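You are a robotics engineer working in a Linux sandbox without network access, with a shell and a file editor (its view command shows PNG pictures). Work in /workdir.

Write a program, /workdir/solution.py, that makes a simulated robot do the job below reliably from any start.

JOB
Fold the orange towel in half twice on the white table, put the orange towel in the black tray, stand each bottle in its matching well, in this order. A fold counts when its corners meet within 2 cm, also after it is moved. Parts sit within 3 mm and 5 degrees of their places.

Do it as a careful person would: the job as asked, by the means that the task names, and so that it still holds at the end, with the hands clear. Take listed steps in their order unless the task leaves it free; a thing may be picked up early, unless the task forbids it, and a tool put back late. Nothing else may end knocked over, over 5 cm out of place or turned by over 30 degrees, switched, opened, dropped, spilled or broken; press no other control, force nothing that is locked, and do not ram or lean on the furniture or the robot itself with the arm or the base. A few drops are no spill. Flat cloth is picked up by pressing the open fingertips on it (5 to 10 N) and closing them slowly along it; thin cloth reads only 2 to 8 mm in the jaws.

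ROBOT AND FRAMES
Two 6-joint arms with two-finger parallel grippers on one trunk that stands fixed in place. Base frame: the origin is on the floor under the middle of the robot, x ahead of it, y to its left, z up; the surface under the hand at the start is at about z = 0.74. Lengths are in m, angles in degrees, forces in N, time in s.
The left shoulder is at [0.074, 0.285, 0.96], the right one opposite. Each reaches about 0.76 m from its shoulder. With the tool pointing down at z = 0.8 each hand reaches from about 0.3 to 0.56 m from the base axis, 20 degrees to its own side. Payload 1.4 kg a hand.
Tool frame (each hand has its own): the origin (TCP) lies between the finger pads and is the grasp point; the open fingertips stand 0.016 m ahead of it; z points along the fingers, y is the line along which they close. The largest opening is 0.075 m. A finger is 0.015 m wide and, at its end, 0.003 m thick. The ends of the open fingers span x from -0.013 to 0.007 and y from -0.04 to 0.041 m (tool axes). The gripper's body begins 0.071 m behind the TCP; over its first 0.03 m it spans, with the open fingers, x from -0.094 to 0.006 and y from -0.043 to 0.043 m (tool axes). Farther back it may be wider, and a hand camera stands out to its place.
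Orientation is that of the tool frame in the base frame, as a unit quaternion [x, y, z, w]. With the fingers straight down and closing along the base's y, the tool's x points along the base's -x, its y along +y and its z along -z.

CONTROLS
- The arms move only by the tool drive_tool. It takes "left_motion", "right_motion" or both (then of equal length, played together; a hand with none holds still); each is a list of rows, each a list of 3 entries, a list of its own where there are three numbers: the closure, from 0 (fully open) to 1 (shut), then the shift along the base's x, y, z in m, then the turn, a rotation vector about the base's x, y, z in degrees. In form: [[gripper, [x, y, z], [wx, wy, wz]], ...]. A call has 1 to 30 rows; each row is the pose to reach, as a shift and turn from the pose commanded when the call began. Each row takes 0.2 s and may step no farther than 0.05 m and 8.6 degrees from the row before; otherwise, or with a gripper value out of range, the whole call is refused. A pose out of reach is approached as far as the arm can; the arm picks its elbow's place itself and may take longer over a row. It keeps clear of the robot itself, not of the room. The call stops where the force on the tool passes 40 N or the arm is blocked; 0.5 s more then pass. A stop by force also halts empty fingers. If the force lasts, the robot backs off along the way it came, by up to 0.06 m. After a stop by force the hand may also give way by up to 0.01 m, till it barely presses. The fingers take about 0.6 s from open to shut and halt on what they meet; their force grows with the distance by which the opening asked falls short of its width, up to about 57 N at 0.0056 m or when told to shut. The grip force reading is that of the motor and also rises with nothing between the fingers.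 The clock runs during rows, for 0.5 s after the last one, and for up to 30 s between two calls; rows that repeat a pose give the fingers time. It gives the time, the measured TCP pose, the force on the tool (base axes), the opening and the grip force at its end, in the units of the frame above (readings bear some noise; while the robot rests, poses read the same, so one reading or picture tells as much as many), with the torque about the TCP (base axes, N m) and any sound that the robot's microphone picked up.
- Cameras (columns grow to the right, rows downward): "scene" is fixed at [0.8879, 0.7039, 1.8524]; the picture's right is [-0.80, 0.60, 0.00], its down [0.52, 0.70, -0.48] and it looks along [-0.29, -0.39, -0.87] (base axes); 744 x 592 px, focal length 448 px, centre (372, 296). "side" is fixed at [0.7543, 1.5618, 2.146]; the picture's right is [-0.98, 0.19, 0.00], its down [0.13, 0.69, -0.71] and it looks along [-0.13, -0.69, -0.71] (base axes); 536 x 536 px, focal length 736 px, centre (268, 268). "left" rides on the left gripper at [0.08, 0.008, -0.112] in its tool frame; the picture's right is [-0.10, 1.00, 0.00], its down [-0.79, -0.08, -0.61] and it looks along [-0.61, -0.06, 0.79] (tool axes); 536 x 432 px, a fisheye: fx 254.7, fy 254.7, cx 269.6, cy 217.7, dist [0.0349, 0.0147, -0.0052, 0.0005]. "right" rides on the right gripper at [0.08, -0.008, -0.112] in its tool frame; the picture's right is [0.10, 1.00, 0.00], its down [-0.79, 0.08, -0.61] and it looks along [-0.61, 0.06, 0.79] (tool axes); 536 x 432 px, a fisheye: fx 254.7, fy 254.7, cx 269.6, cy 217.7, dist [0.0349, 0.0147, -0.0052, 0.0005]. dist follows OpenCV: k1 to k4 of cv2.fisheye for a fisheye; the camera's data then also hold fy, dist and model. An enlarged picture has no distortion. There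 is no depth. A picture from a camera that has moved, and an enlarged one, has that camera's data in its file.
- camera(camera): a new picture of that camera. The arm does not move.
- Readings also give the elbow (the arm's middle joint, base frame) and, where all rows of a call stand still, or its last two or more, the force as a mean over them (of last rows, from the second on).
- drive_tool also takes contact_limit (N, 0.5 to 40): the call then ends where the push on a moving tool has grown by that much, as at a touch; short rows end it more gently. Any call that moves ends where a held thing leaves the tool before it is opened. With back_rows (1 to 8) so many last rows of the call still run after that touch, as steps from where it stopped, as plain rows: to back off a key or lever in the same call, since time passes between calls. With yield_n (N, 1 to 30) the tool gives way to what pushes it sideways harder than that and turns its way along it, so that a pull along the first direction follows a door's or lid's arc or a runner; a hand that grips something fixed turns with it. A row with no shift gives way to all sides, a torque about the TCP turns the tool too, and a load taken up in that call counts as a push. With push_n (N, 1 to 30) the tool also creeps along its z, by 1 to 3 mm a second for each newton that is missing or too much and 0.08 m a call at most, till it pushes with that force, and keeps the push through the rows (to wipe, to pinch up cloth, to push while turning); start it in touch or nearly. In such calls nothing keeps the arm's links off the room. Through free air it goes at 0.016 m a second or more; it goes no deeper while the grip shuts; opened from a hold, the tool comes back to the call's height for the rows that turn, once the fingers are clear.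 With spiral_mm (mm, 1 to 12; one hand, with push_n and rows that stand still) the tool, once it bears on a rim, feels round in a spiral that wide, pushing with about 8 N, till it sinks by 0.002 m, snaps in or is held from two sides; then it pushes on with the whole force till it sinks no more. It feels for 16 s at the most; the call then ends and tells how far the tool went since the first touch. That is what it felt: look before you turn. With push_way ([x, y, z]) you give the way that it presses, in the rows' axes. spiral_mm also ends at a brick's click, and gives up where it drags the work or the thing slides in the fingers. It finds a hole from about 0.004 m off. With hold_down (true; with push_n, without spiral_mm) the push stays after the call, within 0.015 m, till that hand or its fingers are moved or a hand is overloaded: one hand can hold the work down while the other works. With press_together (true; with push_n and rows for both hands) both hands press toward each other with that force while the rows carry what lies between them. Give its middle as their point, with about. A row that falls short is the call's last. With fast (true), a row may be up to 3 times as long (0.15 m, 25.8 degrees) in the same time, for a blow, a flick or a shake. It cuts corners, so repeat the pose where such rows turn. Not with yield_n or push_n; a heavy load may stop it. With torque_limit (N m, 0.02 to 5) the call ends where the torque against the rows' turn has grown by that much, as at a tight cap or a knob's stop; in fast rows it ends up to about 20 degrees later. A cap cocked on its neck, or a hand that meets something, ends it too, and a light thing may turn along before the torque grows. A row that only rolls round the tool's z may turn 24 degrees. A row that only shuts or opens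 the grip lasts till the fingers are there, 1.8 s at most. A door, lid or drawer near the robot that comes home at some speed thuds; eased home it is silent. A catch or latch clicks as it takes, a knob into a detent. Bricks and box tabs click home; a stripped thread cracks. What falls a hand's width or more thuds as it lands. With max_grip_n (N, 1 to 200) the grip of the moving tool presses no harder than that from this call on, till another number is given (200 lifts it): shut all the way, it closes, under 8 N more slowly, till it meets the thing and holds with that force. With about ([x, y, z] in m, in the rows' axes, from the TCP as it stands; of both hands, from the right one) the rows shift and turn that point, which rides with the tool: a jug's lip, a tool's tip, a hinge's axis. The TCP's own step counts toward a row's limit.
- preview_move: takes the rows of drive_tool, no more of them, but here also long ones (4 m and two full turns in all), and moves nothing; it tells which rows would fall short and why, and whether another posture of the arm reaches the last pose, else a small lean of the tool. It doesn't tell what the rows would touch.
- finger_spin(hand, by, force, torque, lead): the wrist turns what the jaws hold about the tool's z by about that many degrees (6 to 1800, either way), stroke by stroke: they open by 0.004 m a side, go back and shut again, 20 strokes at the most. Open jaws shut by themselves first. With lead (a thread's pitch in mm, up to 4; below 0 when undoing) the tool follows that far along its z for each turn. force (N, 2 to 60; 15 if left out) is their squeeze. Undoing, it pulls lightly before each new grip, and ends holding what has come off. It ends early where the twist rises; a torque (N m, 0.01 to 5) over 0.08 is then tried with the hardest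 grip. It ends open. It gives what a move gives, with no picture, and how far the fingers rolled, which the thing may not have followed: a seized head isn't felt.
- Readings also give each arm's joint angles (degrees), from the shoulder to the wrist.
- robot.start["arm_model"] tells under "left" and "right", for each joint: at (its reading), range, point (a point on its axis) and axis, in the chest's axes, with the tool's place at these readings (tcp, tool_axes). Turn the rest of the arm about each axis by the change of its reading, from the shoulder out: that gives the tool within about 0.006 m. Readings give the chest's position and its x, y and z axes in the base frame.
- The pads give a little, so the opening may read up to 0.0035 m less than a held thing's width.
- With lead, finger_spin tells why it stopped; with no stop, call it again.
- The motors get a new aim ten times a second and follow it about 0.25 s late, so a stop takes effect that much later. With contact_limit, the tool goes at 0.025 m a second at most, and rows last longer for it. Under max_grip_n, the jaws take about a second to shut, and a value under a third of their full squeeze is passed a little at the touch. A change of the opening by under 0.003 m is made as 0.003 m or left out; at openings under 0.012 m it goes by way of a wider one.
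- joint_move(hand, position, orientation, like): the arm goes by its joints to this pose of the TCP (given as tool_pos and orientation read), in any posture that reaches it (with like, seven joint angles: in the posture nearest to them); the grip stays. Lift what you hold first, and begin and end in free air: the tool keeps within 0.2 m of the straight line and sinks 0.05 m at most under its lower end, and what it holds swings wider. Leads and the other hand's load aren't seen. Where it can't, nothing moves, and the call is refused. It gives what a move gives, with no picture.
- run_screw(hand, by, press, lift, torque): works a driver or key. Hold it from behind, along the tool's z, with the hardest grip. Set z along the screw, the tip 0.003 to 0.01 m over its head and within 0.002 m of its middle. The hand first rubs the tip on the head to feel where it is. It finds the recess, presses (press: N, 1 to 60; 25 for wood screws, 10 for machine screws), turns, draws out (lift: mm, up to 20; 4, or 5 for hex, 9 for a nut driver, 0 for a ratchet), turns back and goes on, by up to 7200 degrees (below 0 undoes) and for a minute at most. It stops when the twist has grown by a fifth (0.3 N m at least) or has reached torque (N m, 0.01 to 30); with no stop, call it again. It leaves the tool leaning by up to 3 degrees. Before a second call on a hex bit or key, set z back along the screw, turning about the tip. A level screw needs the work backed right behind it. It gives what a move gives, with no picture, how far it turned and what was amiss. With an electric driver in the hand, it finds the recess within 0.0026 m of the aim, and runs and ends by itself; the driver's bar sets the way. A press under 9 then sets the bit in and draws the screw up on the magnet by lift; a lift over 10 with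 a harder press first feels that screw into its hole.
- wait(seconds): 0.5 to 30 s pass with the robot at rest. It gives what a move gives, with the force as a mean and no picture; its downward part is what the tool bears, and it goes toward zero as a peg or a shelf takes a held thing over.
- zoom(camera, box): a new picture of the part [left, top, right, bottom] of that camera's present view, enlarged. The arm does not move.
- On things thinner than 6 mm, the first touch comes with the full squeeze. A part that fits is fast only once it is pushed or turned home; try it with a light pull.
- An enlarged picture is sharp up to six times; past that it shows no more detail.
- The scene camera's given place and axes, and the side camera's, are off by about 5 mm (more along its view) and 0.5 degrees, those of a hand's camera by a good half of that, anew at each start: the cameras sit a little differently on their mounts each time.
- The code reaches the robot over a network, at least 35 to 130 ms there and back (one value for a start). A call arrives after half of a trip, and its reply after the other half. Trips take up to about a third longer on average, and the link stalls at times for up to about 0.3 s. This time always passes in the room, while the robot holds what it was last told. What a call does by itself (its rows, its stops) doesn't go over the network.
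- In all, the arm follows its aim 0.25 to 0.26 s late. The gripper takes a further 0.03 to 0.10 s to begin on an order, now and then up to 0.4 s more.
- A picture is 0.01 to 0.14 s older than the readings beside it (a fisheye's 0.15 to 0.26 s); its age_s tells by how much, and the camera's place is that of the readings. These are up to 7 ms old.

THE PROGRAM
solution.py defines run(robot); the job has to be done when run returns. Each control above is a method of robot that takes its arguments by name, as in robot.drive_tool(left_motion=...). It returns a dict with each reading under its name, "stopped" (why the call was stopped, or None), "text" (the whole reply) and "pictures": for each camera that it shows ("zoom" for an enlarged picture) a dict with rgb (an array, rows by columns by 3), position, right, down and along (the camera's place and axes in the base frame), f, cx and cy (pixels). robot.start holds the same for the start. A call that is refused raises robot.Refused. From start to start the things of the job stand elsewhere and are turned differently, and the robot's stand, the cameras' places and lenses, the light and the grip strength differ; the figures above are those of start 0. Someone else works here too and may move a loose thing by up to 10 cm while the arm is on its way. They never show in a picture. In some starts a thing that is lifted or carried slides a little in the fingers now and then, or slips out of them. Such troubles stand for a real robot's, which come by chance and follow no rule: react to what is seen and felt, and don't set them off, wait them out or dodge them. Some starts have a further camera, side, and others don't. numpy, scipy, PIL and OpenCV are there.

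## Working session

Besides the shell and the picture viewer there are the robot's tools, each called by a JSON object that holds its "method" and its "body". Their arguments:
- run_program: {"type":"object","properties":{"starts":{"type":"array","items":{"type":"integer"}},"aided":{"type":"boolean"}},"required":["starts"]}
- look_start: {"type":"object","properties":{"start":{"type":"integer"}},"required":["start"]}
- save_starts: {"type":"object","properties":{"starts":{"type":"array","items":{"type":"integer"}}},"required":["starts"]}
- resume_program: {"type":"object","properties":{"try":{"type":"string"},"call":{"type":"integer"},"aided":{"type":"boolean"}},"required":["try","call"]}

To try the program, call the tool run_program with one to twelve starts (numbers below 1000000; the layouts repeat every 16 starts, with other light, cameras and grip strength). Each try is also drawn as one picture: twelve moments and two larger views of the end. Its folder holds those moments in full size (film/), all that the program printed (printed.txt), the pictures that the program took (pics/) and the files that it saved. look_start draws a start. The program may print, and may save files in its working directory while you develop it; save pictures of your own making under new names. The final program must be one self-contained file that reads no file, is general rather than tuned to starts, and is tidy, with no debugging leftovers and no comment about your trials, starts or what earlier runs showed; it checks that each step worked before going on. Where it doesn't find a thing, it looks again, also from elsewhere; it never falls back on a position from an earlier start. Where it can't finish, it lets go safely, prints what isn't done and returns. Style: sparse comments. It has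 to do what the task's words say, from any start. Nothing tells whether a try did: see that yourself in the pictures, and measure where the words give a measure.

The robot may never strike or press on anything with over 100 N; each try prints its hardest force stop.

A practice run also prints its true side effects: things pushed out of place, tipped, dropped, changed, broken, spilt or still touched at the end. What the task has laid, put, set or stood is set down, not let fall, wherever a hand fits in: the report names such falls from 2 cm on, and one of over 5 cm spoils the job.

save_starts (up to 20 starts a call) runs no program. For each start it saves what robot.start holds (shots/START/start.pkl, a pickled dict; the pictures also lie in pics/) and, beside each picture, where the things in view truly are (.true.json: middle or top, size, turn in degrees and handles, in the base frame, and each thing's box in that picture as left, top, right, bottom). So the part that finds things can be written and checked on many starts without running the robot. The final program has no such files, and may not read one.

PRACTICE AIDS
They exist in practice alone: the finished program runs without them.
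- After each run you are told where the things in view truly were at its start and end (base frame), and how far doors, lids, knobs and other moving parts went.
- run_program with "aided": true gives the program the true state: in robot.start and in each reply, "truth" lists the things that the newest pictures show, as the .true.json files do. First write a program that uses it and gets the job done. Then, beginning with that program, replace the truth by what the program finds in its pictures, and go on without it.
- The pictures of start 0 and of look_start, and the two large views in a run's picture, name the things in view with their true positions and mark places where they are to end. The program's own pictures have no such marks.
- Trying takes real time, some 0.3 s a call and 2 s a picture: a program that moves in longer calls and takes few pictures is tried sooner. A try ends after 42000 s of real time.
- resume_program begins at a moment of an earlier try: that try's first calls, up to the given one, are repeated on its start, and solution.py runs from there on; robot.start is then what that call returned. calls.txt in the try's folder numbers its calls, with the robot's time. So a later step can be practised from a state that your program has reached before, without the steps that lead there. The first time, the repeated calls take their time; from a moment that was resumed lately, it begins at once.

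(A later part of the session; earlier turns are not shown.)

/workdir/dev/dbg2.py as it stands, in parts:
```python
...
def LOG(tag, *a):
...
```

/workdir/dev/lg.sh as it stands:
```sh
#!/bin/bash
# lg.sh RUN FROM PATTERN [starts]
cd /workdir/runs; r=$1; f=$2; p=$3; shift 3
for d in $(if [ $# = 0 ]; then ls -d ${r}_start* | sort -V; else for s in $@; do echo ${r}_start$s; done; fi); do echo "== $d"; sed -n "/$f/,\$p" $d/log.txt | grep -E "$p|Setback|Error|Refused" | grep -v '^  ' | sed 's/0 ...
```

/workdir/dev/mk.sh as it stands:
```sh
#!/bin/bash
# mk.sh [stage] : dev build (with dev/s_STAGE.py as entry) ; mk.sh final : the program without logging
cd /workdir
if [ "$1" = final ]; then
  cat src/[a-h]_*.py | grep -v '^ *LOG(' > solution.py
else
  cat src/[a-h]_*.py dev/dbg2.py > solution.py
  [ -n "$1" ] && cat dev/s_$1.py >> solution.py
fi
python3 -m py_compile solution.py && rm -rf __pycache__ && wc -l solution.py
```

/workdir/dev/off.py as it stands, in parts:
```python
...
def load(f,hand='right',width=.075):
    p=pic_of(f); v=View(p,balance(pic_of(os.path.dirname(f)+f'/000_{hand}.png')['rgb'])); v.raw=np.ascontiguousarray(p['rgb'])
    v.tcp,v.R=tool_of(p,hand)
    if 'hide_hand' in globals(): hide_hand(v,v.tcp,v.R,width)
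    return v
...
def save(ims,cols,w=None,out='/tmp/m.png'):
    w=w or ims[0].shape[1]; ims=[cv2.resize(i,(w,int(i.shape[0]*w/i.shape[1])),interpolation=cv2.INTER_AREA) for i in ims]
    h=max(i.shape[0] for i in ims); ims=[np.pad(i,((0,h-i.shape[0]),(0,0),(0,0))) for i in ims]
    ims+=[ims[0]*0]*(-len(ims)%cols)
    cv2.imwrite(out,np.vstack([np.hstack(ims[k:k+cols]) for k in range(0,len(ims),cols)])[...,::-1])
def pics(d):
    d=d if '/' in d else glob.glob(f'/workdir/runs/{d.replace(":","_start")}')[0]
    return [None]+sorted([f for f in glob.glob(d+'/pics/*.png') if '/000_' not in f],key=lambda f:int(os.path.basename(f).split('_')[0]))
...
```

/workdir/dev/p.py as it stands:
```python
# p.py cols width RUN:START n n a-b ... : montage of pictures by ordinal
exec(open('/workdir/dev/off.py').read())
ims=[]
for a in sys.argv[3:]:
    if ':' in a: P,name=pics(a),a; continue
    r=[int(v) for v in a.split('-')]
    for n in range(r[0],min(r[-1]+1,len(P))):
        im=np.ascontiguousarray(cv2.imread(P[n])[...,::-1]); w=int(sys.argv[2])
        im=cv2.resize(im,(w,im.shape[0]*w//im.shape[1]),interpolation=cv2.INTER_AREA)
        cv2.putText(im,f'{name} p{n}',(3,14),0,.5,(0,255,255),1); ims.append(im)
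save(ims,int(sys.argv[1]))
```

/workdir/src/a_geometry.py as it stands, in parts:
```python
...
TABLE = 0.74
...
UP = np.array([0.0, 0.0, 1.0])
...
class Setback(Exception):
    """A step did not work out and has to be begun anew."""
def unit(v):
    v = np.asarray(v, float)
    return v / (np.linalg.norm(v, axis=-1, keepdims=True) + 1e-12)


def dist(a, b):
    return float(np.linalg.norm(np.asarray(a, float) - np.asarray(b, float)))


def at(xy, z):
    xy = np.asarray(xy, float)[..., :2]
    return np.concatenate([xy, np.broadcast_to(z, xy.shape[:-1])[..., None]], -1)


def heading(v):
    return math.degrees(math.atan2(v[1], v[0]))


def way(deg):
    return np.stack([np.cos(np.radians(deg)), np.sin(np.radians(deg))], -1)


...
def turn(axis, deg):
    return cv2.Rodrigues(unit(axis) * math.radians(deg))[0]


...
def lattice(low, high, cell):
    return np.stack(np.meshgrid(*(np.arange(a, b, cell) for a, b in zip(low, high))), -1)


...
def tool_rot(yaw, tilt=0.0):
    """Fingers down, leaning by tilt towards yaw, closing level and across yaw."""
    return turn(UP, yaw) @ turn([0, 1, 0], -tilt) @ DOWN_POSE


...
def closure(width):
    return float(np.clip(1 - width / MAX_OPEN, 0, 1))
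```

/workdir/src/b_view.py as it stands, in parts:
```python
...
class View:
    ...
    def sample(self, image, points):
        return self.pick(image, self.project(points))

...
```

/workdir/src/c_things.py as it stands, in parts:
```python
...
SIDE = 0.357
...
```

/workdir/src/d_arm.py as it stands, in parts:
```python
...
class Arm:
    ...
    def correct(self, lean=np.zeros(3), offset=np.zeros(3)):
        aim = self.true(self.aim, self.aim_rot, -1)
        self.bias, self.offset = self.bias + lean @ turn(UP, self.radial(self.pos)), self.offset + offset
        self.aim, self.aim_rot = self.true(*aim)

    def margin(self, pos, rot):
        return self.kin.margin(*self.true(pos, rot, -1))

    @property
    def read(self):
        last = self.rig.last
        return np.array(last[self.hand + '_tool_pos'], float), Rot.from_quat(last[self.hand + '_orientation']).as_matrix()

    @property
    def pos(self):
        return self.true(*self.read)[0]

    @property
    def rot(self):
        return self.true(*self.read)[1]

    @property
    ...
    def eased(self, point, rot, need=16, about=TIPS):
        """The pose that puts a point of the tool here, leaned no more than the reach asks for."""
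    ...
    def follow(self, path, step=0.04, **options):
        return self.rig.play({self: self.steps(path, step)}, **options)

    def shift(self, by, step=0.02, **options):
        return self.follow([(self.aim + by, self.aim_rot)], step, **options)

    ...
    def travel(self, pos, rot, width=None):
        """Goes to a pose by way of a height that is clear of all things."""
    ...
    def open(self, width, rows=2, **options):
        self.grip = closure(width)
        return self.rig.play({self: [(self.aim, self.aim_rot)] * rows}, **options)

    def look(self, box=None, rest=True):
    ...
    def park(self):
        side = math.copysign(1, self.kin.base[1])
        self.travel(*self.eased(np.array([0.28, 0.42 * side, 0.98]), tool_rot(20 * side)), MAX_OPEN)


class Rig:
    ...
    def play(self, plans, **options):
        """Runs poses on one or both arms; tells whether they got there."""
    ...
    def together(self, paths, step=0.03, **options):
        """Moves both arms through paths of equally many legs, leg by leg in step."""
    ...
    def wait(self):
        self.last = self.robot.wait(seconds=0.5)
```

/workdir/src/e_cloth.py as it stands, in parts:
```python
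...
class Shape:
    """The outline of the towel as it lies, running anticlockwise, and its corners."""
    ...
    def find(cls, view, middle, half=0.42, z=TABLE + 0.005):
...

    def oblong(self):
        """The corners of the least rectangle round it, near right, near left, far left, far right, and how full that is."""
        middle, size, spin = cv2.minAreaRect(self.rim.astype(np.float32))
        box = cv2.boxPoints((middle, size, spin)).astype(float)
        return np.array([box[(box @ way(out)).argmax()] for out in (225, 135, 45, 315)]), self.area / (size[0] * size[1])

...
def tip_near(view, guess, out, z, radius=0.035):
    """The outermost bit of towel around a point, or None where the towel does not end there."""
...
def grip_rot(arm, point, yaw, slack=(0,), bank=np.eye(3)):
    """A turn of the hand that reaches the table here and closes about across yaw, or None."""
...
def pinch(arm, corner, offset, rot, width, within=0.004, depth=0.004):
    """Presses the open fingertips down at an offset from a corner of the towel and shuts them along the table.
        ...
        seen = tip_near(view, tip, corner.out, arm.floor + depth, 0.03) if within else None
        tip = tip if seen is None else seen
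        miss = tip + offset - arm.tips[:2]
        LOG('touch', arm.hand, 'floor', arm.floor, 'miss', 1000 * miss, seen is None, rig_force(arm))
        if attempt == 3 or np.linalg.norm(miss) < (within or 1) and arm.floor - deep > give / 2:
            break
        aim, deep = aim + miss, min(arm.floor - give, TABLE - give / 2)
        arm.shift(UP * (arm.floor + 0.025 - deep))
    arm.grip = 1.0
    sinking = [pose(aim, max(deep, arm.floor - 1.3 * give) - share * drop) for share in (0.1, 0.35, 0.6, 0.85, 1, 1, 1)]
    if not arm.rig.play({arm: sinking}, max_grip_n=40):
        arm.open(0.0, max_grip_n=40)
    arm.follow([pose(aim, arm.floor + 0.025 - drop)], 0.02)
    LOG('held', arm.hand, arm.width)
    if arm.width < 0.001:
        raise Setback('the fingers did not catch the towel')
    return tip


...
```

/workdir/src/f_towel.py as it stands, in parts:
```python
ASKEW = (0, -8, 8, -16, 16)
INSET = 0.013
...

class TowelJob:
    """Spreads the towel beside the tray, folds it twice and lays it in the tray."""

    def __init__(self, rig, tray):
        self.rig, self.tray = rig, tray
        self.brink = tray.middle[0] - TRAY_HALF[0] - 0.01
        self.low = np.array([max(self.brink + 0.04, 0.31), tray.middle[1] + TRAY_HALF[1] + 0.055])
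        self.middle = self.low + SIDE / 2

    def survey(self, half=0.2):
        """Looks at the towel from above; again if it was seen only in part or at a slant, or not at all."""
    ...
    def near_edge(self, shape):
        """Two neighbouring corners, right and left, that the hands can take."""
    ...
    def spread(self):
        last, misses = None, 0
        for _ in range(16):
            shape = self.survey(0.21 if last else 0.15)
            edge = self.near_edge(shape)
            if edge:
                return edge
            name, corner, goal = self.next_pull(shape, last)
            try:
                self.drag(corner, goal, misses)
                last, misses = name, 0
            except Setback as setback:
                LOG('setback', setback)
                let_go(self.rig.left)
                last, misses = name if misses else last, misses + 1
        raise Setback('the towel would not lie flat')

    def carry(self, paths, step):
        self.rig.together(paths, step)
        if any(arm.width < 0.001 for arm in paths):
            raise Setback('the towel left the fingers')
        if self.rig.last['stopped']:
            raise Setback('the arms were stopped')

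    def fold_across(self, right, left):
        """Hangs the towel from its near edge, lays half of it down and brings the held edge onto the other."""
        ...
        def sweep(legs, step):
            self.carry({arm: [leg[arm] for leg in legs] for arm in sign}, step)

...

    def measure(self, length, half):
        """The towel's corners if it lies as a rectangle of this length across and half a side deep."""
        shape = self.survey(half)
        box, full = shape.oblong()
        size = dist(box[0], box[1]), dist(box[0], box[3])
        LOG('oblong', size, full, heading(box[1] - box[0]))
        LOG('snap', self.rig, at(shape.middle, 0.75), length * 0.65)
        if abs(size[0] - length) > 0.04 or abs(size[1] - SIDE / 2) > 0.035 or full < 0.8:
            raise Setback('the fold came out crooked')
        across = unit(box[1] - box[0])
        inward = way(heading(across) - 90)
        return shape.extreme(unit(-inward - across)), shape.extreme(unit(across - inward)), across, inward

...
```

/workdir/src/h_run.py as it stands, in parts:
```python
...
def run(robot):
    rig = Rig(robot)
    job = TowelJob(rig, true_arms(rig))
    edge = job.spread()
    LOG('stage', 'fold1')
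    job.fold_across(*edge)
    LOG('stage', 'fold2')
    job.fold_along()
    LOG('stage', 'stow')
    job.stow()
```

View /tmp/m.png

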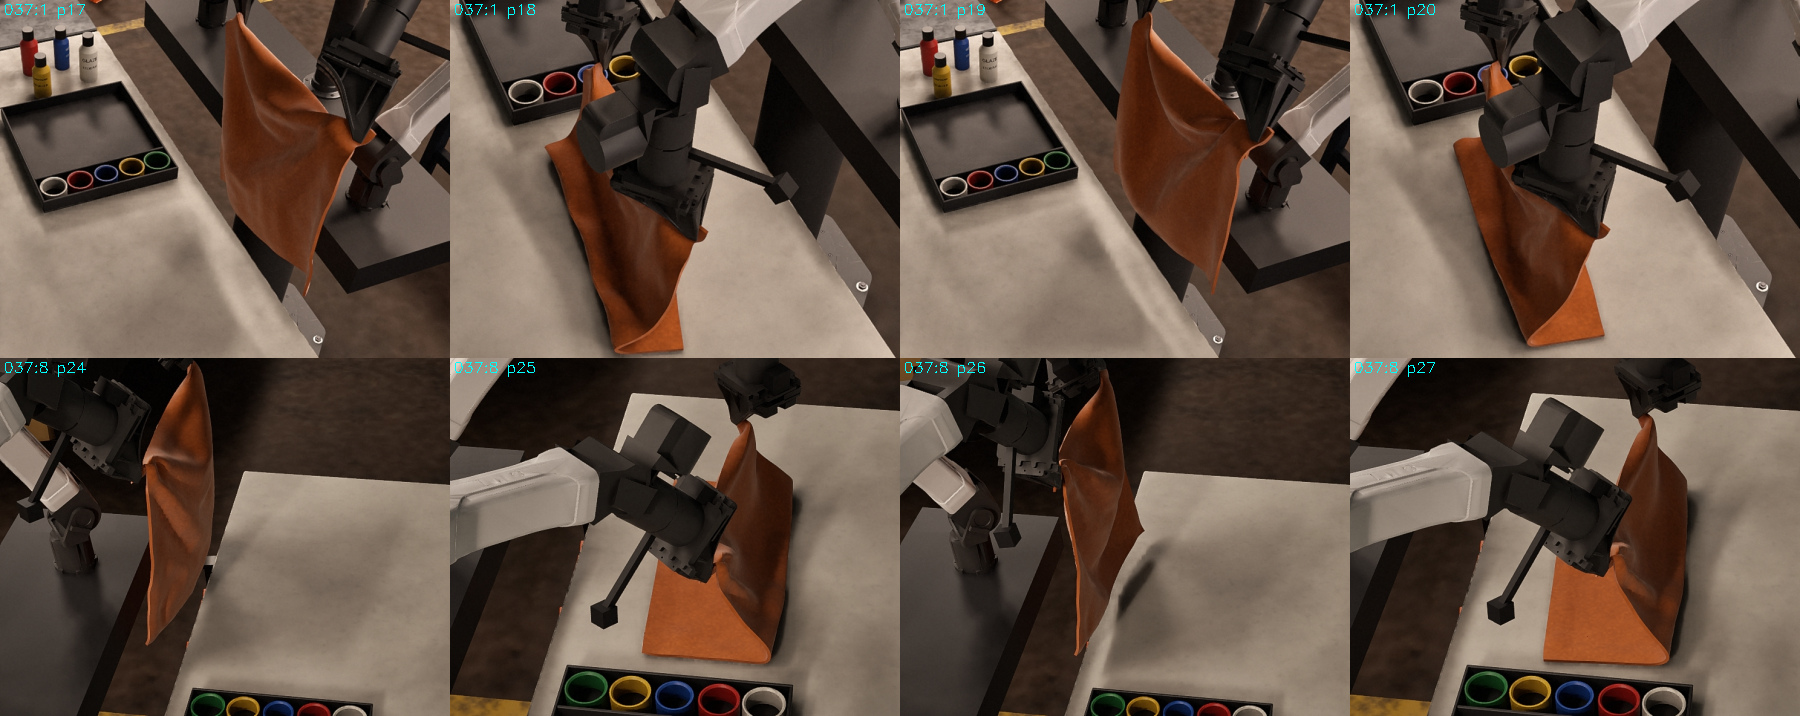

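```bash
cd /workdir && python3 dev/p.py 3 600 037:1 12 15 16 17 18 25; dev/lg.sh 037 'p1\]' 'shape|pull|touch|held' 1 | head -n 22
```

```text
== 037_start1
[20 p6] shape .3122 .0000 (((497 341) (380 297) (609 182) (541 387)) .3100)
[20 p6] pull .0000 L [.4897 .3917] .0000 [0.59   .5996]
[26 p7] touch left floor .7464 miss [-.3143  .9372] True (-1.3000 .0000 8.1000)
[28 p7] held left .0075
[35 p8] shape .6461 .0000 (((617 577) (340 394) (577 161) (630 490)) .6500)
[35 p8] pull .0000 NR [.3446 .3971] 1.0000 [0.31   .0796]
[43 p10] touch left floor .7424 miss [-4.2  0.4] False (-.3000 -.2000 6.7000)
[45 p10] held left .0038
[52 p11] shape .8736 .0000 (((353 409) (306 67) (649 121) (596 474)) .9000)
[61 p13] touch right floor .7452 miss [-4.  -4.7] False (-1.1000 -2.4000 6.1000)
[66 p14] touch right floor .7438 miss [ 2.1 -0.2] False (.3000 -.6000 4.1000)
[68 p14] held right .0029
[76 p16] touch left floor .7429 miss [-0.8  2.1] False (-1.0000 -.9000 8.5000)
[78 p16] held left .0052
```

View /tmp/m.png

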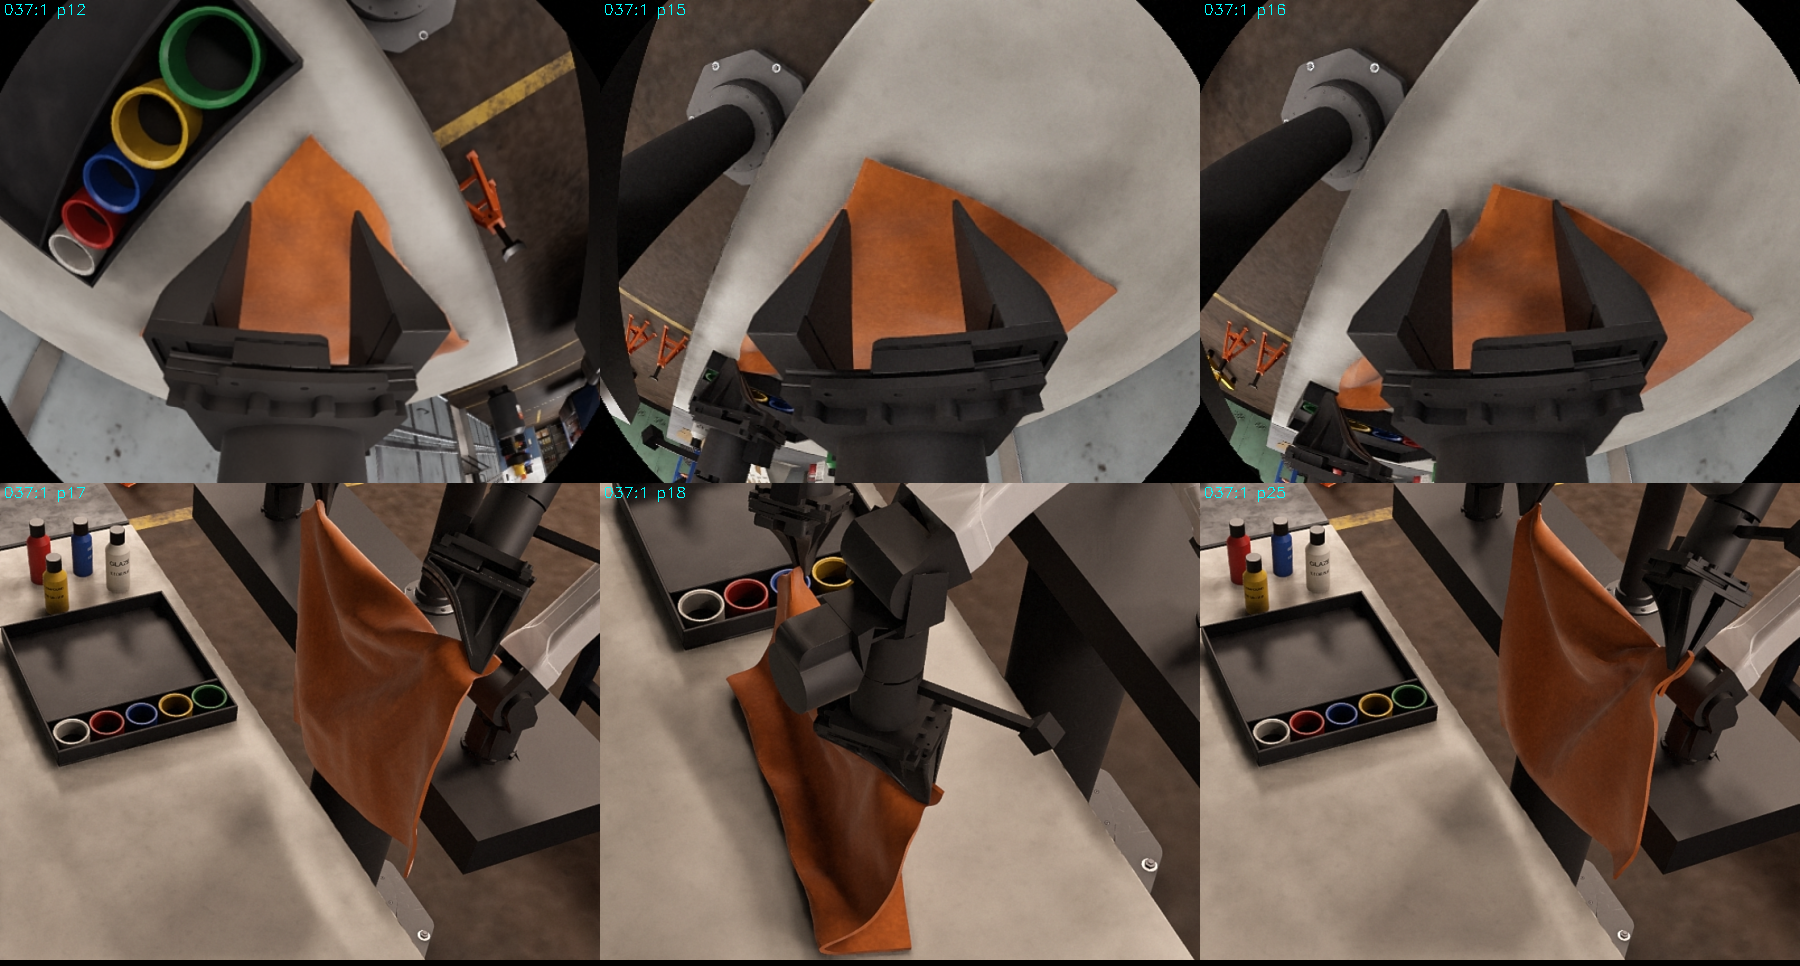

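```bash
cd /workdir && python3 - <<'E'
exec(open('dev/off.py').read())
ims=[]
for name,n in (('037:1',8),('037:1',11)):
    f=pics(name)[n]; v=load(f,'left')
    g=at(lattice((0.25,0.0),(0.72,0.65),0.0008),0.745)
    im=v.sample(v.raw,g).transpose(1,0,2)[::-1,::-1]
    im=np.clip((im-im.mean())*1.5+110,0,255).astype(np.uint8)
    ims.append(np.ascontiguousarray(im))
save(ims,2)
E
```

```text
(no output)
```

View /tmp/m.png

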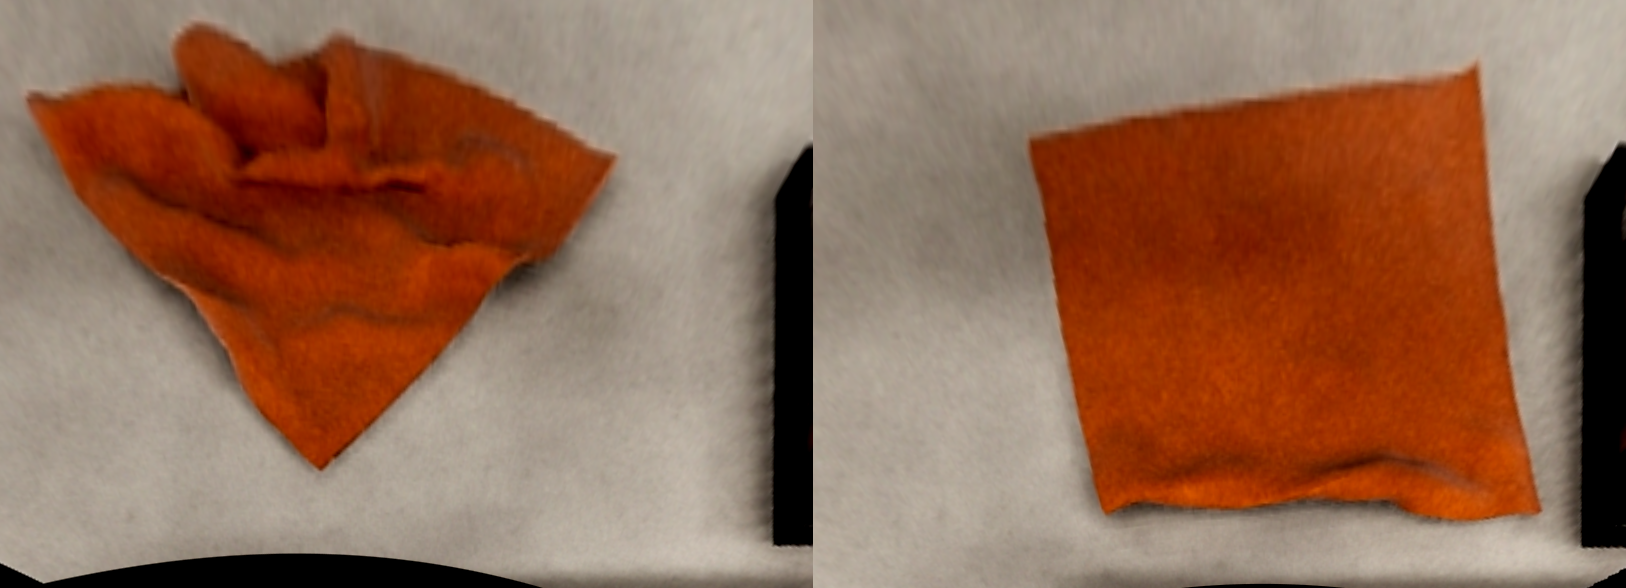

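```bash
cd /workdir && python3 - <<'E'
p='src/d_arm.py'; s=open(p).read()
s=s.replace("""    @property
    def tips(self):""","""    @property
    def force(self):
        return np.array(self.rig.last[self.hand + '_contact_force'], float)

    @property
    def tips(self):""")
open(p,'w').write(s)
p='src/e_cloth.py'; s=open(p).read()
s=s.replace("""    arm.grip = 1.0
    sinking = [pose(aim, max(deep, arm.floor - 1.3 * give) - share * drop) for share in (0.1, 0.35, 0.6, 0.85, 1, 1, 1)]
""","""    if arm.force[2] > 13:
        deep = max(deep, arm.floor - 1.3 * give)
    for _ in range(3):
        if arm.force[2] > 8:
            break
        deep, before = deep - 0.004, arm.floor
        arm.follow([pose(aim, deep)])
        arm.floor = arm.lowest
        if before - arm.floor < 0.0015:
            break
    arm.grip = 1.0
    sinking = [pose(aim, deep - share * drop) for share in (0.1, 0.35, 0.6, 0.85, 1, 1, 1)]
""")
s=s.replace("""    def oblong(self):""","""    def whole(self, corner, toward):
        \"\"\"Whether a full side of the towel runs from this corner to another, about this way.\"\"\"
        return any(c.clean > 0.3 and abs(dist(c.tip, corner.tip) - SIDE) < 0.02 and unit(c.tip - corner.tip) @ way(toward) > 0.94
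                   for c in self.corners)

    def oblong(self):""")
open(p,'w').write(s)
p='src/f_towel.py'; s=open(p).read()
old=s[s.index("    def carry(self"):s.index("    def measure")]
new='''    def fold_across(self):
        """Hangs the towel from its near edge, lays half of it down and brings the held edge onto the other."""
        shape, (right, left) = self.spread()
        LOG('stage', 'fold1')
        ahead = heading(left.tip - right.tip) - 90
        if not (shape.whole(right, ahead) and shape.whole(left, ahead)):
            LOG('relay')
            edge = HeldEdge(self.rig, right, left)
            edge.trail(self.low)
            edge.release(edge.poses(self.low + [0.19, SIDE / 2], TABLE + 0.03))
            self.middle = self.low + [0.1, SIDE / 2]
            corners = self.near_edge(self.survey())
            if corners is None:
                raise Setback('the towel did not lie down straight')
            right, left = corners
        edge = HeldEdge(self.rig, right, left)
        for _ in range(3):
            edge.trail(self.low)
            lower = edge.lower_corners(self.low)
            if lower:
                edge.land(*lower)
                self.middle = self.low + [SIDE / 4, SIDE / 2]
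                return
        raise Setback('the towel did not lie down straight')

'''
s=s.replace(old,new)
s=s.replace("self.carry(","carry(self.rig, ")
s=s.replace("""            if edge:
                return edge
""","""            if edge:
                return shape, edge
""")
s=s.replace("class TowelJob:",'''def carry(rig, paths, step):
    rig.together(paths, step)
    if any(arm.width < 0.001 for arm in paths):
        raise Setback('the towel left the fingers')
    if rig.last['stopped']:
        raise Setback('the arms were stopped')


class HeldEdge:
    """An edge of the towel, pinched by the tips of its two corners."""

    def __init__(self, rig, right, left):
        self.rig, self.sign = rig, {rig.right: 1, rig.left: -1}
        across, middle = heading(left.tip - right.tip), (left.tip + right.tip) / 2
        self.half, self.turns, self.shift = min(dist(left.tip, right.tip), SIDE) / 2 - 0.002, {}, {}
        rig.left.travel(*rig.left.eased(at(left.tip, TABLE + 0.15), tool_rot(across - 135)))
        for (arm, sign), corner in zip(self.sign.items(), (right, left)):
            inward = across - 90 + 45 * sign
            rot = grip_rot(arm, corner.tip, inward, ASKEW)
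            self.shift[arm] = pinch(arm, corner, INSET * way(inward), rot, 0.055, 0.003) - corner.tip
            self.turns[arm] = turn(UP, -across) @ rot
        self.move([self.poses(middle + [0.04, 0], 0.9, across)])

    def pose(self, arm, tip, z, across):
        point = at(tip + INSET * way(across - 90 + 45 * self.sign[arm]), z)
        return arm.eased(point, turn(UP, across) @ self.turns[arm])

    def poses(self, middle, z, across=90):
        return {arm: self.pose(arm, middle - sign * self.half * way(across) + self.shift[arm], z, across) for arm, sign in self.sign.items()}

    def move(self, legs, step=0.03):
        carry(self.rig, {arm: [leg[arm] for leg in legs] for arm in self.sign}, step)

    def trail(self, low):
        """Lifts the towel clear and draws its free end over the table, which leaves that end flat and straight."""
        x, y = low + [0, SIDE / 2]
        self.move([self.poses([x + 0.03, y], 1.02), self.poses([max(x - 0.09, 0.23), y], 1.115)])
        self.rig.wait()
        LOG('snap', self.rig, at([x, y], 0.95), 0.28)
        self.move([self.poses([x + ahead, y], z) for ahead, z in ((-0.045, 1.04), (0.01, 1.0), (0.11, 1.0), (0.16, 0.92))])

    def lower_corners(self, low):
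        """The free corners as each hand sees its own, and the heading of their edge; None if they lie badly."""
        middle, lower = low + [0, SIDE / 2], {}
        self.move([self.poses(middle + [0.12, 0], 0.89), self.poses(middle + [0.05, 0], 0.86)])
        for arm, sign in self.sign.items():
            guess, out = middle - sign * SIDE / 2 * way(90) + self.shift[arm], way(180 + 45 * sign)
            shape = Shape.find(arm.look(), guess, 0.15, arm.floor + 0.004)
            good = [c.tip for c in (shape.corners if shape else []) if c.clean > 0.4 and c.out @ out > 0.9 and dist(c.tip, guess) < 0.07]
            LOG('lower', arm.hand, guess, shape and [(c.tip, c.clean) for c in shape.corners])
            if not good:
                return None
            lower[arm] = max(good, key=lambda tip: tip @ out)
        edge = sum(sign * (self.shift[arm] - lower[arm]) for arm, sign in self.sign.items())
        LOG('edge', np.linalg.norm(edge), heading(edge))
        return (lower, heading(edge)) if abs(np.linalg.norm(edge) - SIDE) < 0.025 and abs(heading(edge) - 90) < 9 else None

    def land(self, lower, across):
        """Sets the held corners down on the free ones."""
        sag = {arm: np.zeros(3) for arm in lower}

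        def over(short, height):
            return {arm: self.pose(arm, tip + short * way(across - 90) + sag[arm][:2], arm.floor + height + sag[arm][2], across)
                    for arm, tip in lower.items()}

        self.move([over(0.045, 0.09), over(0.02, 0.04)], 0.02)
        for arm, sign in self.sign.items():
            seen = tip_near(arm.look(), lower[arm], way(across + 90 + 45 * sign), arm.floor + 0.004)
            LOG('lower', arm.hand, None if seen is None else 1000 * (seen - lower[arm]))
            lower[arm], sag[arm] = lower[arm] if seen is None else seen, arm.aim - arm.pos
        self.move([over(0.003, 0.025)], 0.01)
        self.release(over(0.0, 0.011))

    def release(self, poses):
        self.move([poses], 0.02)
        LOG('landed', self.rig)
        LOG('snap', self.rig, at((self.rig.left.tips + self.rig.right.tips) / 2 + [0.08, 0, 0], 0.77), 0.22)
        for arm in poses:
            arm.grip = closure(0.05)
        self.rig.play({arm: [pose] * 2 for arm, pose in poses.items()}, max_grip_n=200)
        self.rig.together({arm: [(pos + 0.04 * UP, rot), arm.eased(pos + 0.13 * UP, rot)] for arm, (pos, rot) in poses.items()}, 0.02)
        LOG('snap', self.rig, at((self.rig.left.tips + self.rig.right.tips) / 2 + [0.08, 0, 0], 0.77), 0.22)
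        self.rig.right.park()


class TowelJob:''')
open(p,'w').write(s)
p='src/h_run.py'; s=open(p).read()
s=s.replace("""    edge = job.spread()
    LOG('stage', 'fold1')
    job.fold_across(*edge)
""","""    job.fold_across()
""")
open(p,'w').write(s)
E
sed -i 's/def at(xy, z):/def at(xy, z):/' src/a_geometry.py; dev/mk.sh var
```

```text
1227 solution.py
```

{"method": "run_program", "body": {"starts": [0,1,2,3,4,7,8,12], "aided": true}}

```text
start 0: the program ran to its end; ended at 290 s after 227 calls; force stops 0; side effects: none; picture: runs/038_start0/film.png
truly, at the start (base frame, m): orange towel middle [0.423, 0.229, 0.76], its own corners [[0.398, 0.278, 0.743], [0.293, 0.218, 0.743], [0.557, 0.095, 0.746], [0.434, 0.325, 0.747]], 35% lying open; white table top [0.55, 0.065, 0.74], turned -90.0 degrees; black tray top [0.37, -0.158, 0.744], turned -90.0 degrees; glaze bottle middle [0.266, -0.332, 0.795], turned 4.0 degrees; polish bottle middle [0.383, -0.345, 0.795], turned -53.0 degrees; sealant bottle middle [0.661, -0.224, 0.79], turned -32.0 degrees; compound bottle middle [0.274, -0.435, 0.79], turned 103.0 degrees; wax bottle middle [0.682, -0.352, 0.785], turned -171.0 degrees; black tray middle [0.37, -0.125, 0.755], turned -90.0 degrees
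truly, at the end (base frame, m): orange towel middle [0.384, -0.085, 0.759], its own corners [[0.308, 0.078, 0.744], [0.331, 0.095, 0.743], [0.292, -0.242, 0.747], [0.278, -0.251, 0.755]], 49% lying open; white table top [0.55, 0.065, 0.74], turned -90.0 degrees; black tray top [0.37, -0.159, 0.744], turned -90.0 degrees; glaze bottle middle [0.266, -0.332, 0.795], turned 4.0 degrees; polish bottle middle [0.383, -0.345, 0.795], turned -53.0 degrees; sealant bottle middle [0.661, -0.224, 0.79], turned -32.0 degrees; compound bottle middle [0.274, -0.435, 0.79], turned 103.0 degrees; wax bottle middle [0.682, -0.352, 0.785], turned -171.0 degrees; black tray middle [0.37, -0.126, 0.755], turned -90.0 degrees

start 1: the program ran to its end; ended at 288 s after 219 calls; force stops 0; side effects: pk tray is still touched; picture: runs/038_start1/film.png
truly, at the start (base frame, m): orange towel middle [0.506, 0.284, 0.761], its own corners [[0.497, 0.341, 0.743], [0.38, 0.297, 0.743], [0.609, 0.182, 0.745], [0.541, 0.387, 0.744]], 31% lying open; white table top [0.6, 0.065, 0.74], turned -90.0 degrees; black tray top [0.42, -0.158, 0.744], turned -90.0 degrees; glaze bottle middle [0.331, -0.355, 0.795], turned 174.0 degrees; polish bottle middle [0.449, -0.423, 0.795], turned 26.0 degrees; sealant bottle middle [0.375, -0.418, 0.79], turned -113.0 degrees; compound bottle middle [0.449, -0.331, 0.79], turned 153.0 degrees; wax bottle middle [0.698, -0.322, 0.785], turned 121.0 degrees; black tray middle [0.42, -0.125, 0.755], turned -90.0 degrees
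truly, at the end (base frame, m): orange towel middle [0.408, 0.153, 0.759], its own corners [[0.34, 0.059, 0.746], [0.338, 0.089, 0.76], [0.334, 0.071, 0.743], [0.34, 0.078, 0.749]], 22% lying open; white table top [0.6, 0.065, 0.74], turned -90.0 degrees; black tray top [0.417, -0.166, 0.744], turned -89.0 degrees; glaze bottle middle [0.331, -0.355, 0.795], turned 174.0 degrees; polish bottle middle [0.449, -0.423, 0.795], turned 26.0 degrees; sealant bottle middle [0.375, -0.418, 0.79], turned -113.0 degrees; compound bottle middle [0.449, -0.331, 0.79], turned 153.0 degrees; wax bottle middle [0.698, -0.322, 0.785], turned 121.0 degrees; black tray middle [0.416, -0.133, 0.755], turned -89.0 degrees

start 2: the program ran to its end; ended at 330 s after 246 calls; force stops 0; side effects: pk towel is still touched; picture: runs/038_start2/film.png
truly, at the start (base frame, m): orange towel middle [0.401, 0.299, 0.761], its own corners [[0.381, 0.376, 0.743], [0.305, 0.28, 0.743], [0.555, 0.202, 0.746], [0.42, 0.399, 0.753]], 31% lying open; white table top [0.5, 0.165, 0.74], turned -90.0 degrees; black tray top [0.32, -0.058, 0.744], turned -90.0 degrees; glaze bottle middle [0.23, -0.24, 0.795], turned -153.0 degrees; polish bottle middle [0.319, -0.304, 0.795], turned 35.0 degrees; sealant bottle middle [0.592, -0.2, 0.79], turned -62.0 degrees; compound bottle middle [0.459, -0.337, 0.79], turned 74.0 degrees; wax bottle middle [0.611, -0.043, 0.785], turned -3.0 degrees; black tray middle [0.32, -0.025, 0.755], turned -90.0 degrees; timing belt middle [0.38, -0.685, 0.751], turned 0.0 degrees; brown kit box lid flap middle [0.335, -0.791, 0.741], turned to 0.0 degrees (shut 90.0, open 0.0)
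truly, at the end (base frame, m): orange towel middle [0.383, 0.36, 0.769], its own corners [[0.341, 0.509, 0.865], [0.348, 0.18, 0.853], [0.27, 0.206, 0.744], [0.323, 0.558, 0.743]], 48% lying open; white table top [0.5, 0.165, 0.74], turned -90.0 degrees; black tray top [0.32, -0.058, 0.744], turned -90.0 degrees; glaze bottle middle [0.23, -0.24, 0.795], turned -153.0 degrees; polish bottle middle [0.319, -0.304, 0.795], turned 35.0 degrees; sealant bottle middle [0.592, -0.2, 0.79], turned -62.0 degrees; compound bottle middle [0.459, -0.337, 0.79], turned 74.0 degrees; wax bottle middle [0.611, -0.043, 0.785], turned -3.0 degrees; black tray middle [0.32, -0.025, 0.755], turned -90.0 degrees
truly, parts that move: brown kit box lid flap turns from 90 (shut) to 0 (open) degrees: 0 at the start, 0 to 0 on the way, 0 at the end

start 3: the program ran to its end; ended at 251 s after 189 calls; force stops 0; side effects: pk towel is still touched; picture: runs/038_start3/film.png
truly, at the start (base frame, m): orange towel middle [0.486, 0.254, 0.76], its own corners [[0.396, 0.308, 0.743], [0.38, 0.19, 0.743], [0.67, 0.215, 0.745], [0.472, 0.356, 0.745]], 33% lying open; white table top [0.6, 0.065, 0.74], turned -90.0 degrees; black tray top [0.42, -0.158, 0.744], turned -90.0 degrees; glaze bottle middle [0.506, -0.456, 0.795], turned -60.0 degrees; polish bottle middle [0.4, -0.483, 0.795], turned 138.0 degrees; sealant bottle middle [0.682, -0.286, 0.79], turned 160.0 degrees; compound bottle middle [0.368, -0.352, 0.79], turned 158.0 degrees; wax bottle middle [0.59, -0.333, 0.785], turned 37.0 degrees; black tray middle [0.42, -0.125, 0.755], turned -90.0 degrees; timing belt middle [0.48, -0.785, 0.751], turned 0.0 degrees; brown kit box lid flap middle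 [0.435, -0.891, 0.741], turned to 0.0 degrees (shut 90.0, open 0.0)
truly, at the end (base frame, m): orange towel middle [0.419, 0.278, 0.771], its own corners [[0.299, 0.136, 0.743], [0.366, 0.094, 0.859], [0.381, 0.432, 0.858], [0.396, 0.459, 0.743]], 46% lying open; white table top [0.6, 0.065, 0.74], turned -90.0 degrees; black tray top [0.42, -0.158, 0.744], turned -90.0 degrees; glaze bottle middle [0.506, -0.456, 0.795], turned -60.0 degrees; polish bottle middle [0.4, -0.483, 0.795], turned 138.0 degrees; sealant bottle middle [0.682, -0.286, 0.79], turned 160.0 degrees; compound bottle middle [0.368, -0.352, 0.79], turned 158.0 degrees; wax bottle middle [0.59, -0.333, 0.785], turned 37.0 degrees; black tray middle [0.42, -0.125, 0.755], turned -90.0 degrees
truly, parts that move: brown kit box lid flap turns from 90 (shut) to 0 (open) degrees: 0 at the start, 0 to 0 on the way, 0 at the end

start 4: the program ran to its end; ended at 190 s after 140 calls; force stops 0; side effects: none; picture: runs/038_start4/film.png
truly, at the start (base frame, m): orange towel middle [0.543, 0.241, 0.76], its own corners [[0.516, 0.29, 0.743], [0.416, 0.228, 0.743], [0.679, 0.142, 0.745], [0.58, 0.362, 0.744]], 34% lying open; white table top [0.65, 0.015, 0.74], turned -90.0 degrees; black tray top [0.47, -0.208, 0.744], turned -90.0 degrees; glaze bottle middle [0.37, -0.38, 0.795], turned -150.0 degrees; polish bottle middle [0.534, -0.501, 0.795], turned -34.0 degrees; sealant bottle middle [0.709, -0.353, 0.79], turned -66.0 degrees; compound bottle middle [0.383, -0.514, 0.79], turned -171.0 degrees; wax bottle middle [0.491, -0.424, 0.785], turned 53.0 degrees; black tray middle [0.47, -0.175, 0.755], turned -90.0 degrees
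truly, at the end (base frame, m): orange towel middle [0.56, 0.271, 0.743], its own corners [[0.451, 0.496, 0.743], [0.342, 0.156, 0.743], [0.671, 0.046, 0.751], [0.786, 0.374, 0.743]], 99% lying open; white table top [0.65, 0.015, 0.74], turned -90.0 degrees; black tray top [0.47, -0.208, 0.744], turned -90.0 degrees; glaze bottle middle [0.37, -0.38, 0.795], turned -150.0 degrees; polish bottle middle [0.534, -0.501, 0.795], turned -34.0 degrees; sealant bottle middle [0.709, -0.353, 0.79], turned -66.0 degrees; compound bottle middle [0.383, -0.514, 0.79], turned -171.0 degrees; wax bottle middle [0.491, -0.424, 0.785], turned 53.0 degrees; black tray middle [0.47, -0.175, 0.755], turned -90.0 degrees

start 7: the program ran to its end; ended at 306 s after 235 calls; force stops 0; side effects: none; picture: runs/038_start7/film.png
truly, at the start (base frame, m): orange towel middle [0.398, 0.407, 0.759], its own corners [[0.324, 0.462, 0.743], [0.294, 0.348, 0.743], [0.573, 0.357, 0.745], [0.408, 0.523, 0.743]], 31% lying open; white table top [0.55, 0.115, 0.74], turned -90.0 degrees; black tray top [0.37, -0.108, 0.744], turned -90.0 degrees; glaze bottle middle [0.327, -0.305, 0.795], turned 20.0 degrees; polish bottle middle [0.395, -0.37, 0.795], turned 10.0 degrees; sealant bottle middle [0.257, -0.414, 0.79], turned 83.0 degrees; compound bottle middle [0.481, -0.403, 0.79], turned 16.0 degrees; wax bottle middle [0.638, -0.307, 0.785], turned 86.0 degrees; black tray middle [0.37, -0.075, 0.755], turned -90.0 degrees
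truly, at the end (base frame, m): orange towel middle [0.384, 0.242, 0.754], its own corners [[0.321, 0.382, 0.746], [0.307, 0.137, 0.743], [0.312, 0.14, 0.752], [0.31, 0.133, 0.761]], 30% lying open; white table top [0.55, 0.115, 0.74], turned -90.0 degrees; black tray top [0.37, -0.108, 0.744], turned -90.0 degrees; glaze bottle middle [0.327, -0.305, 0.795], turned 20.0 degrees; polish bottle middle [0.395, -0.37, 0.795], turned 10.0 degrees; sealant bottle middle [0.257, -0.414, 0.79], turned 83.0 degrees; compound bottle middle [0.481, -0.403, 0.79], turned 16.0 degrees; wax bottle middle [0.638, -0.307, 0.785], turned 86.0 degrees; black tray middle [0.37, -0.075, 0.755], turned -90.0 degrees; timing belt middle [0.43, -0.735, 0.751], turned 0.0 degrees

start 8: the program ran to its end; ended at 289 s after 224 calls; force stops 0; side effects: none; picture: runs/038_start8/film.png
truly, at the start (base frame, m): orange towel middle [0.514, 0.331, 0.757], its own corners [[0.42, 0.381, 0.743], [0.425, 0.267, 0.743], [0.696, 0.282, 0.746], [0.507, 0.446, 0.744]], 37% lying open; white table top [0.6, 0.165, 0.74], turned -90.0 degrees; black tray top [0.42, -0.058, 0.744], turned -90.0 degrees; glaze bottle middle [0.317, -0.303, 0.795], turned -42.0 degrees; polish bottle middle [0.559, -0.305, 0.795], turned 73.0 degrees; sealant bottle middle [0.497, -0.231, 0.79], turned 166.0 degrees; compound bottle middle [0.666, -0.306, 0.79], turned -68.0 degrees; wax bottle middle [0.35, -0.231, 0.785], turned 157.0 degrees; black tray middle [0.42, -0.025, 0.755], turned -90.0 degrees; timing belt middle [0.48, -0.685, 0.751], turned 0.0 degrees; brown kit box lid flap middle [0.435, -0.791, 0.741], turned to 0.0 degrees (shut 90.0, open 0.0)
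truly, at the end (base frame, m): orange towel middle [0.387, 0.315, 0.753], its own corners [[0.307, 0.202, 0.743], [0.299, 0.211, 0.752], [0.308, 0.196, 0.763], [0.317, 0.485, 0.745]], 34% lying open; white table top [0.6, 0.165, 0.74], turned -90.0 degrees; black tray top [0.42, -0.058, 0.744], turned -90.0 degrees; glaze bottle middle [0.317, -0.303, 0.795], turned -42.0 degrees; polish bottle middle [0.559, -0.305, 0.795], turned 73.0 degrees; sealant bottle middle [0.497, -0.231, 0.79], turned 166.0 degrees; compound bottle middle [0.666, -0.306, 0.79], turned -68.0 degrees; wax bottle middle [0.35, -0.231, 0.785], turned 157.0 degrees; black tray middle [0.42, -0.025, 0.755], turned -90.0 degrees; timing belt middle [0.48, -0.685, 0.751], turned 0.0 degrees
truly, parts that move: brown kit box lid flap turns from 90 (shut) to 0 (open) degrees: 0 at the start, 0 to 0 on the way, 0 at the end

start 12: the program ran to its end; ended at 380 s after 290 calls; force stops 0; side effects: none; picture: runs/038_start12/film.png
truly, at the start (base frame, m): orange towel middle [0.568, 0.34, 0.758], its own corners [[0.517, 0.393, 0.743], [0.452, 0.284, 0.743], [0.734, 0.286, 0.746], [0.581, 0.444, 0.743]], 36% lying open; white table top [0.65, 0.115, 0.74], turned -90.0 degrees; black tray top [0.47, -0.108, 0.744], turned -90.0 degrees; glaze bottle middle [0.397, -0.325, 0.795], turned 175.0 degrees; polish bottle middle [0.549, -0.28, 0.795], turned -102.0 degrees; sealant bottle middle [0.729, -0.203, 0.79], turned 67.0 degrees; compound bottle middle [0.321, -0.295, 0.79], turned -160.0 degrees; wax bottle middle [0.527, -0.355, 0.785], turned 179.0 degrees; black tray middle [0.47, -0.075, 0.755], turned -90.0 degrees; timing belt middle [0.53, -0.735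, 0.751], turned 0.0 degrees; brown kit box lid flap middle [0.485, -0.841, 0.741], turned to 0.0 degrees (shut 90.0, open 0.0); brown kit box left lid wing middle [0.374, -0.943, 0.741], turned to 0.0 degrees (shut 90.0, open 0.0)
truly, at the end (base frame, m): orange towel middle [0.458, 0.211, 0.76], its own corners [[0.398, 0.111, 0.761], [0.408, 0.129, 0.748], [0.397, 0.126, 0.743], [0.395, 0.135, 0.777]], 21% lying open; white table top [0.65, 0.115, 0.74], turned -90.0 degrees; black tray top [0.47, -0.108, 0.744], turned -90.0 degrees; glaze bottle middle [0.397, -0.325, 0.795], turned 175.0 degrees; polish bottle middle [0.549, -0.28, 0.795], turned -102.0 degrees; sealant bottle middle [0.729, -0.203, 0.79], turned 67.0 degrees; compound bottle middle [0.321, -0.295, 0.79], turned -160.0 degrees; wax bottle middle [0.527, -0.355, 0.785], turned 179.0 degrees; black tray middle [0.47, -0.075, 0.755], turned -90.0 degrees
truly, parts that move: brown kit box lid flap turns from 90 (shut) to 0 (open) degrees: 0 at the start, 0 to 0 on the way, 0 at the end; brown kit box left lid wing turns from 90 (shut) to 0 (open) degrees: 0 at the start, 0 to 0 on the way, 0 at the end
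```

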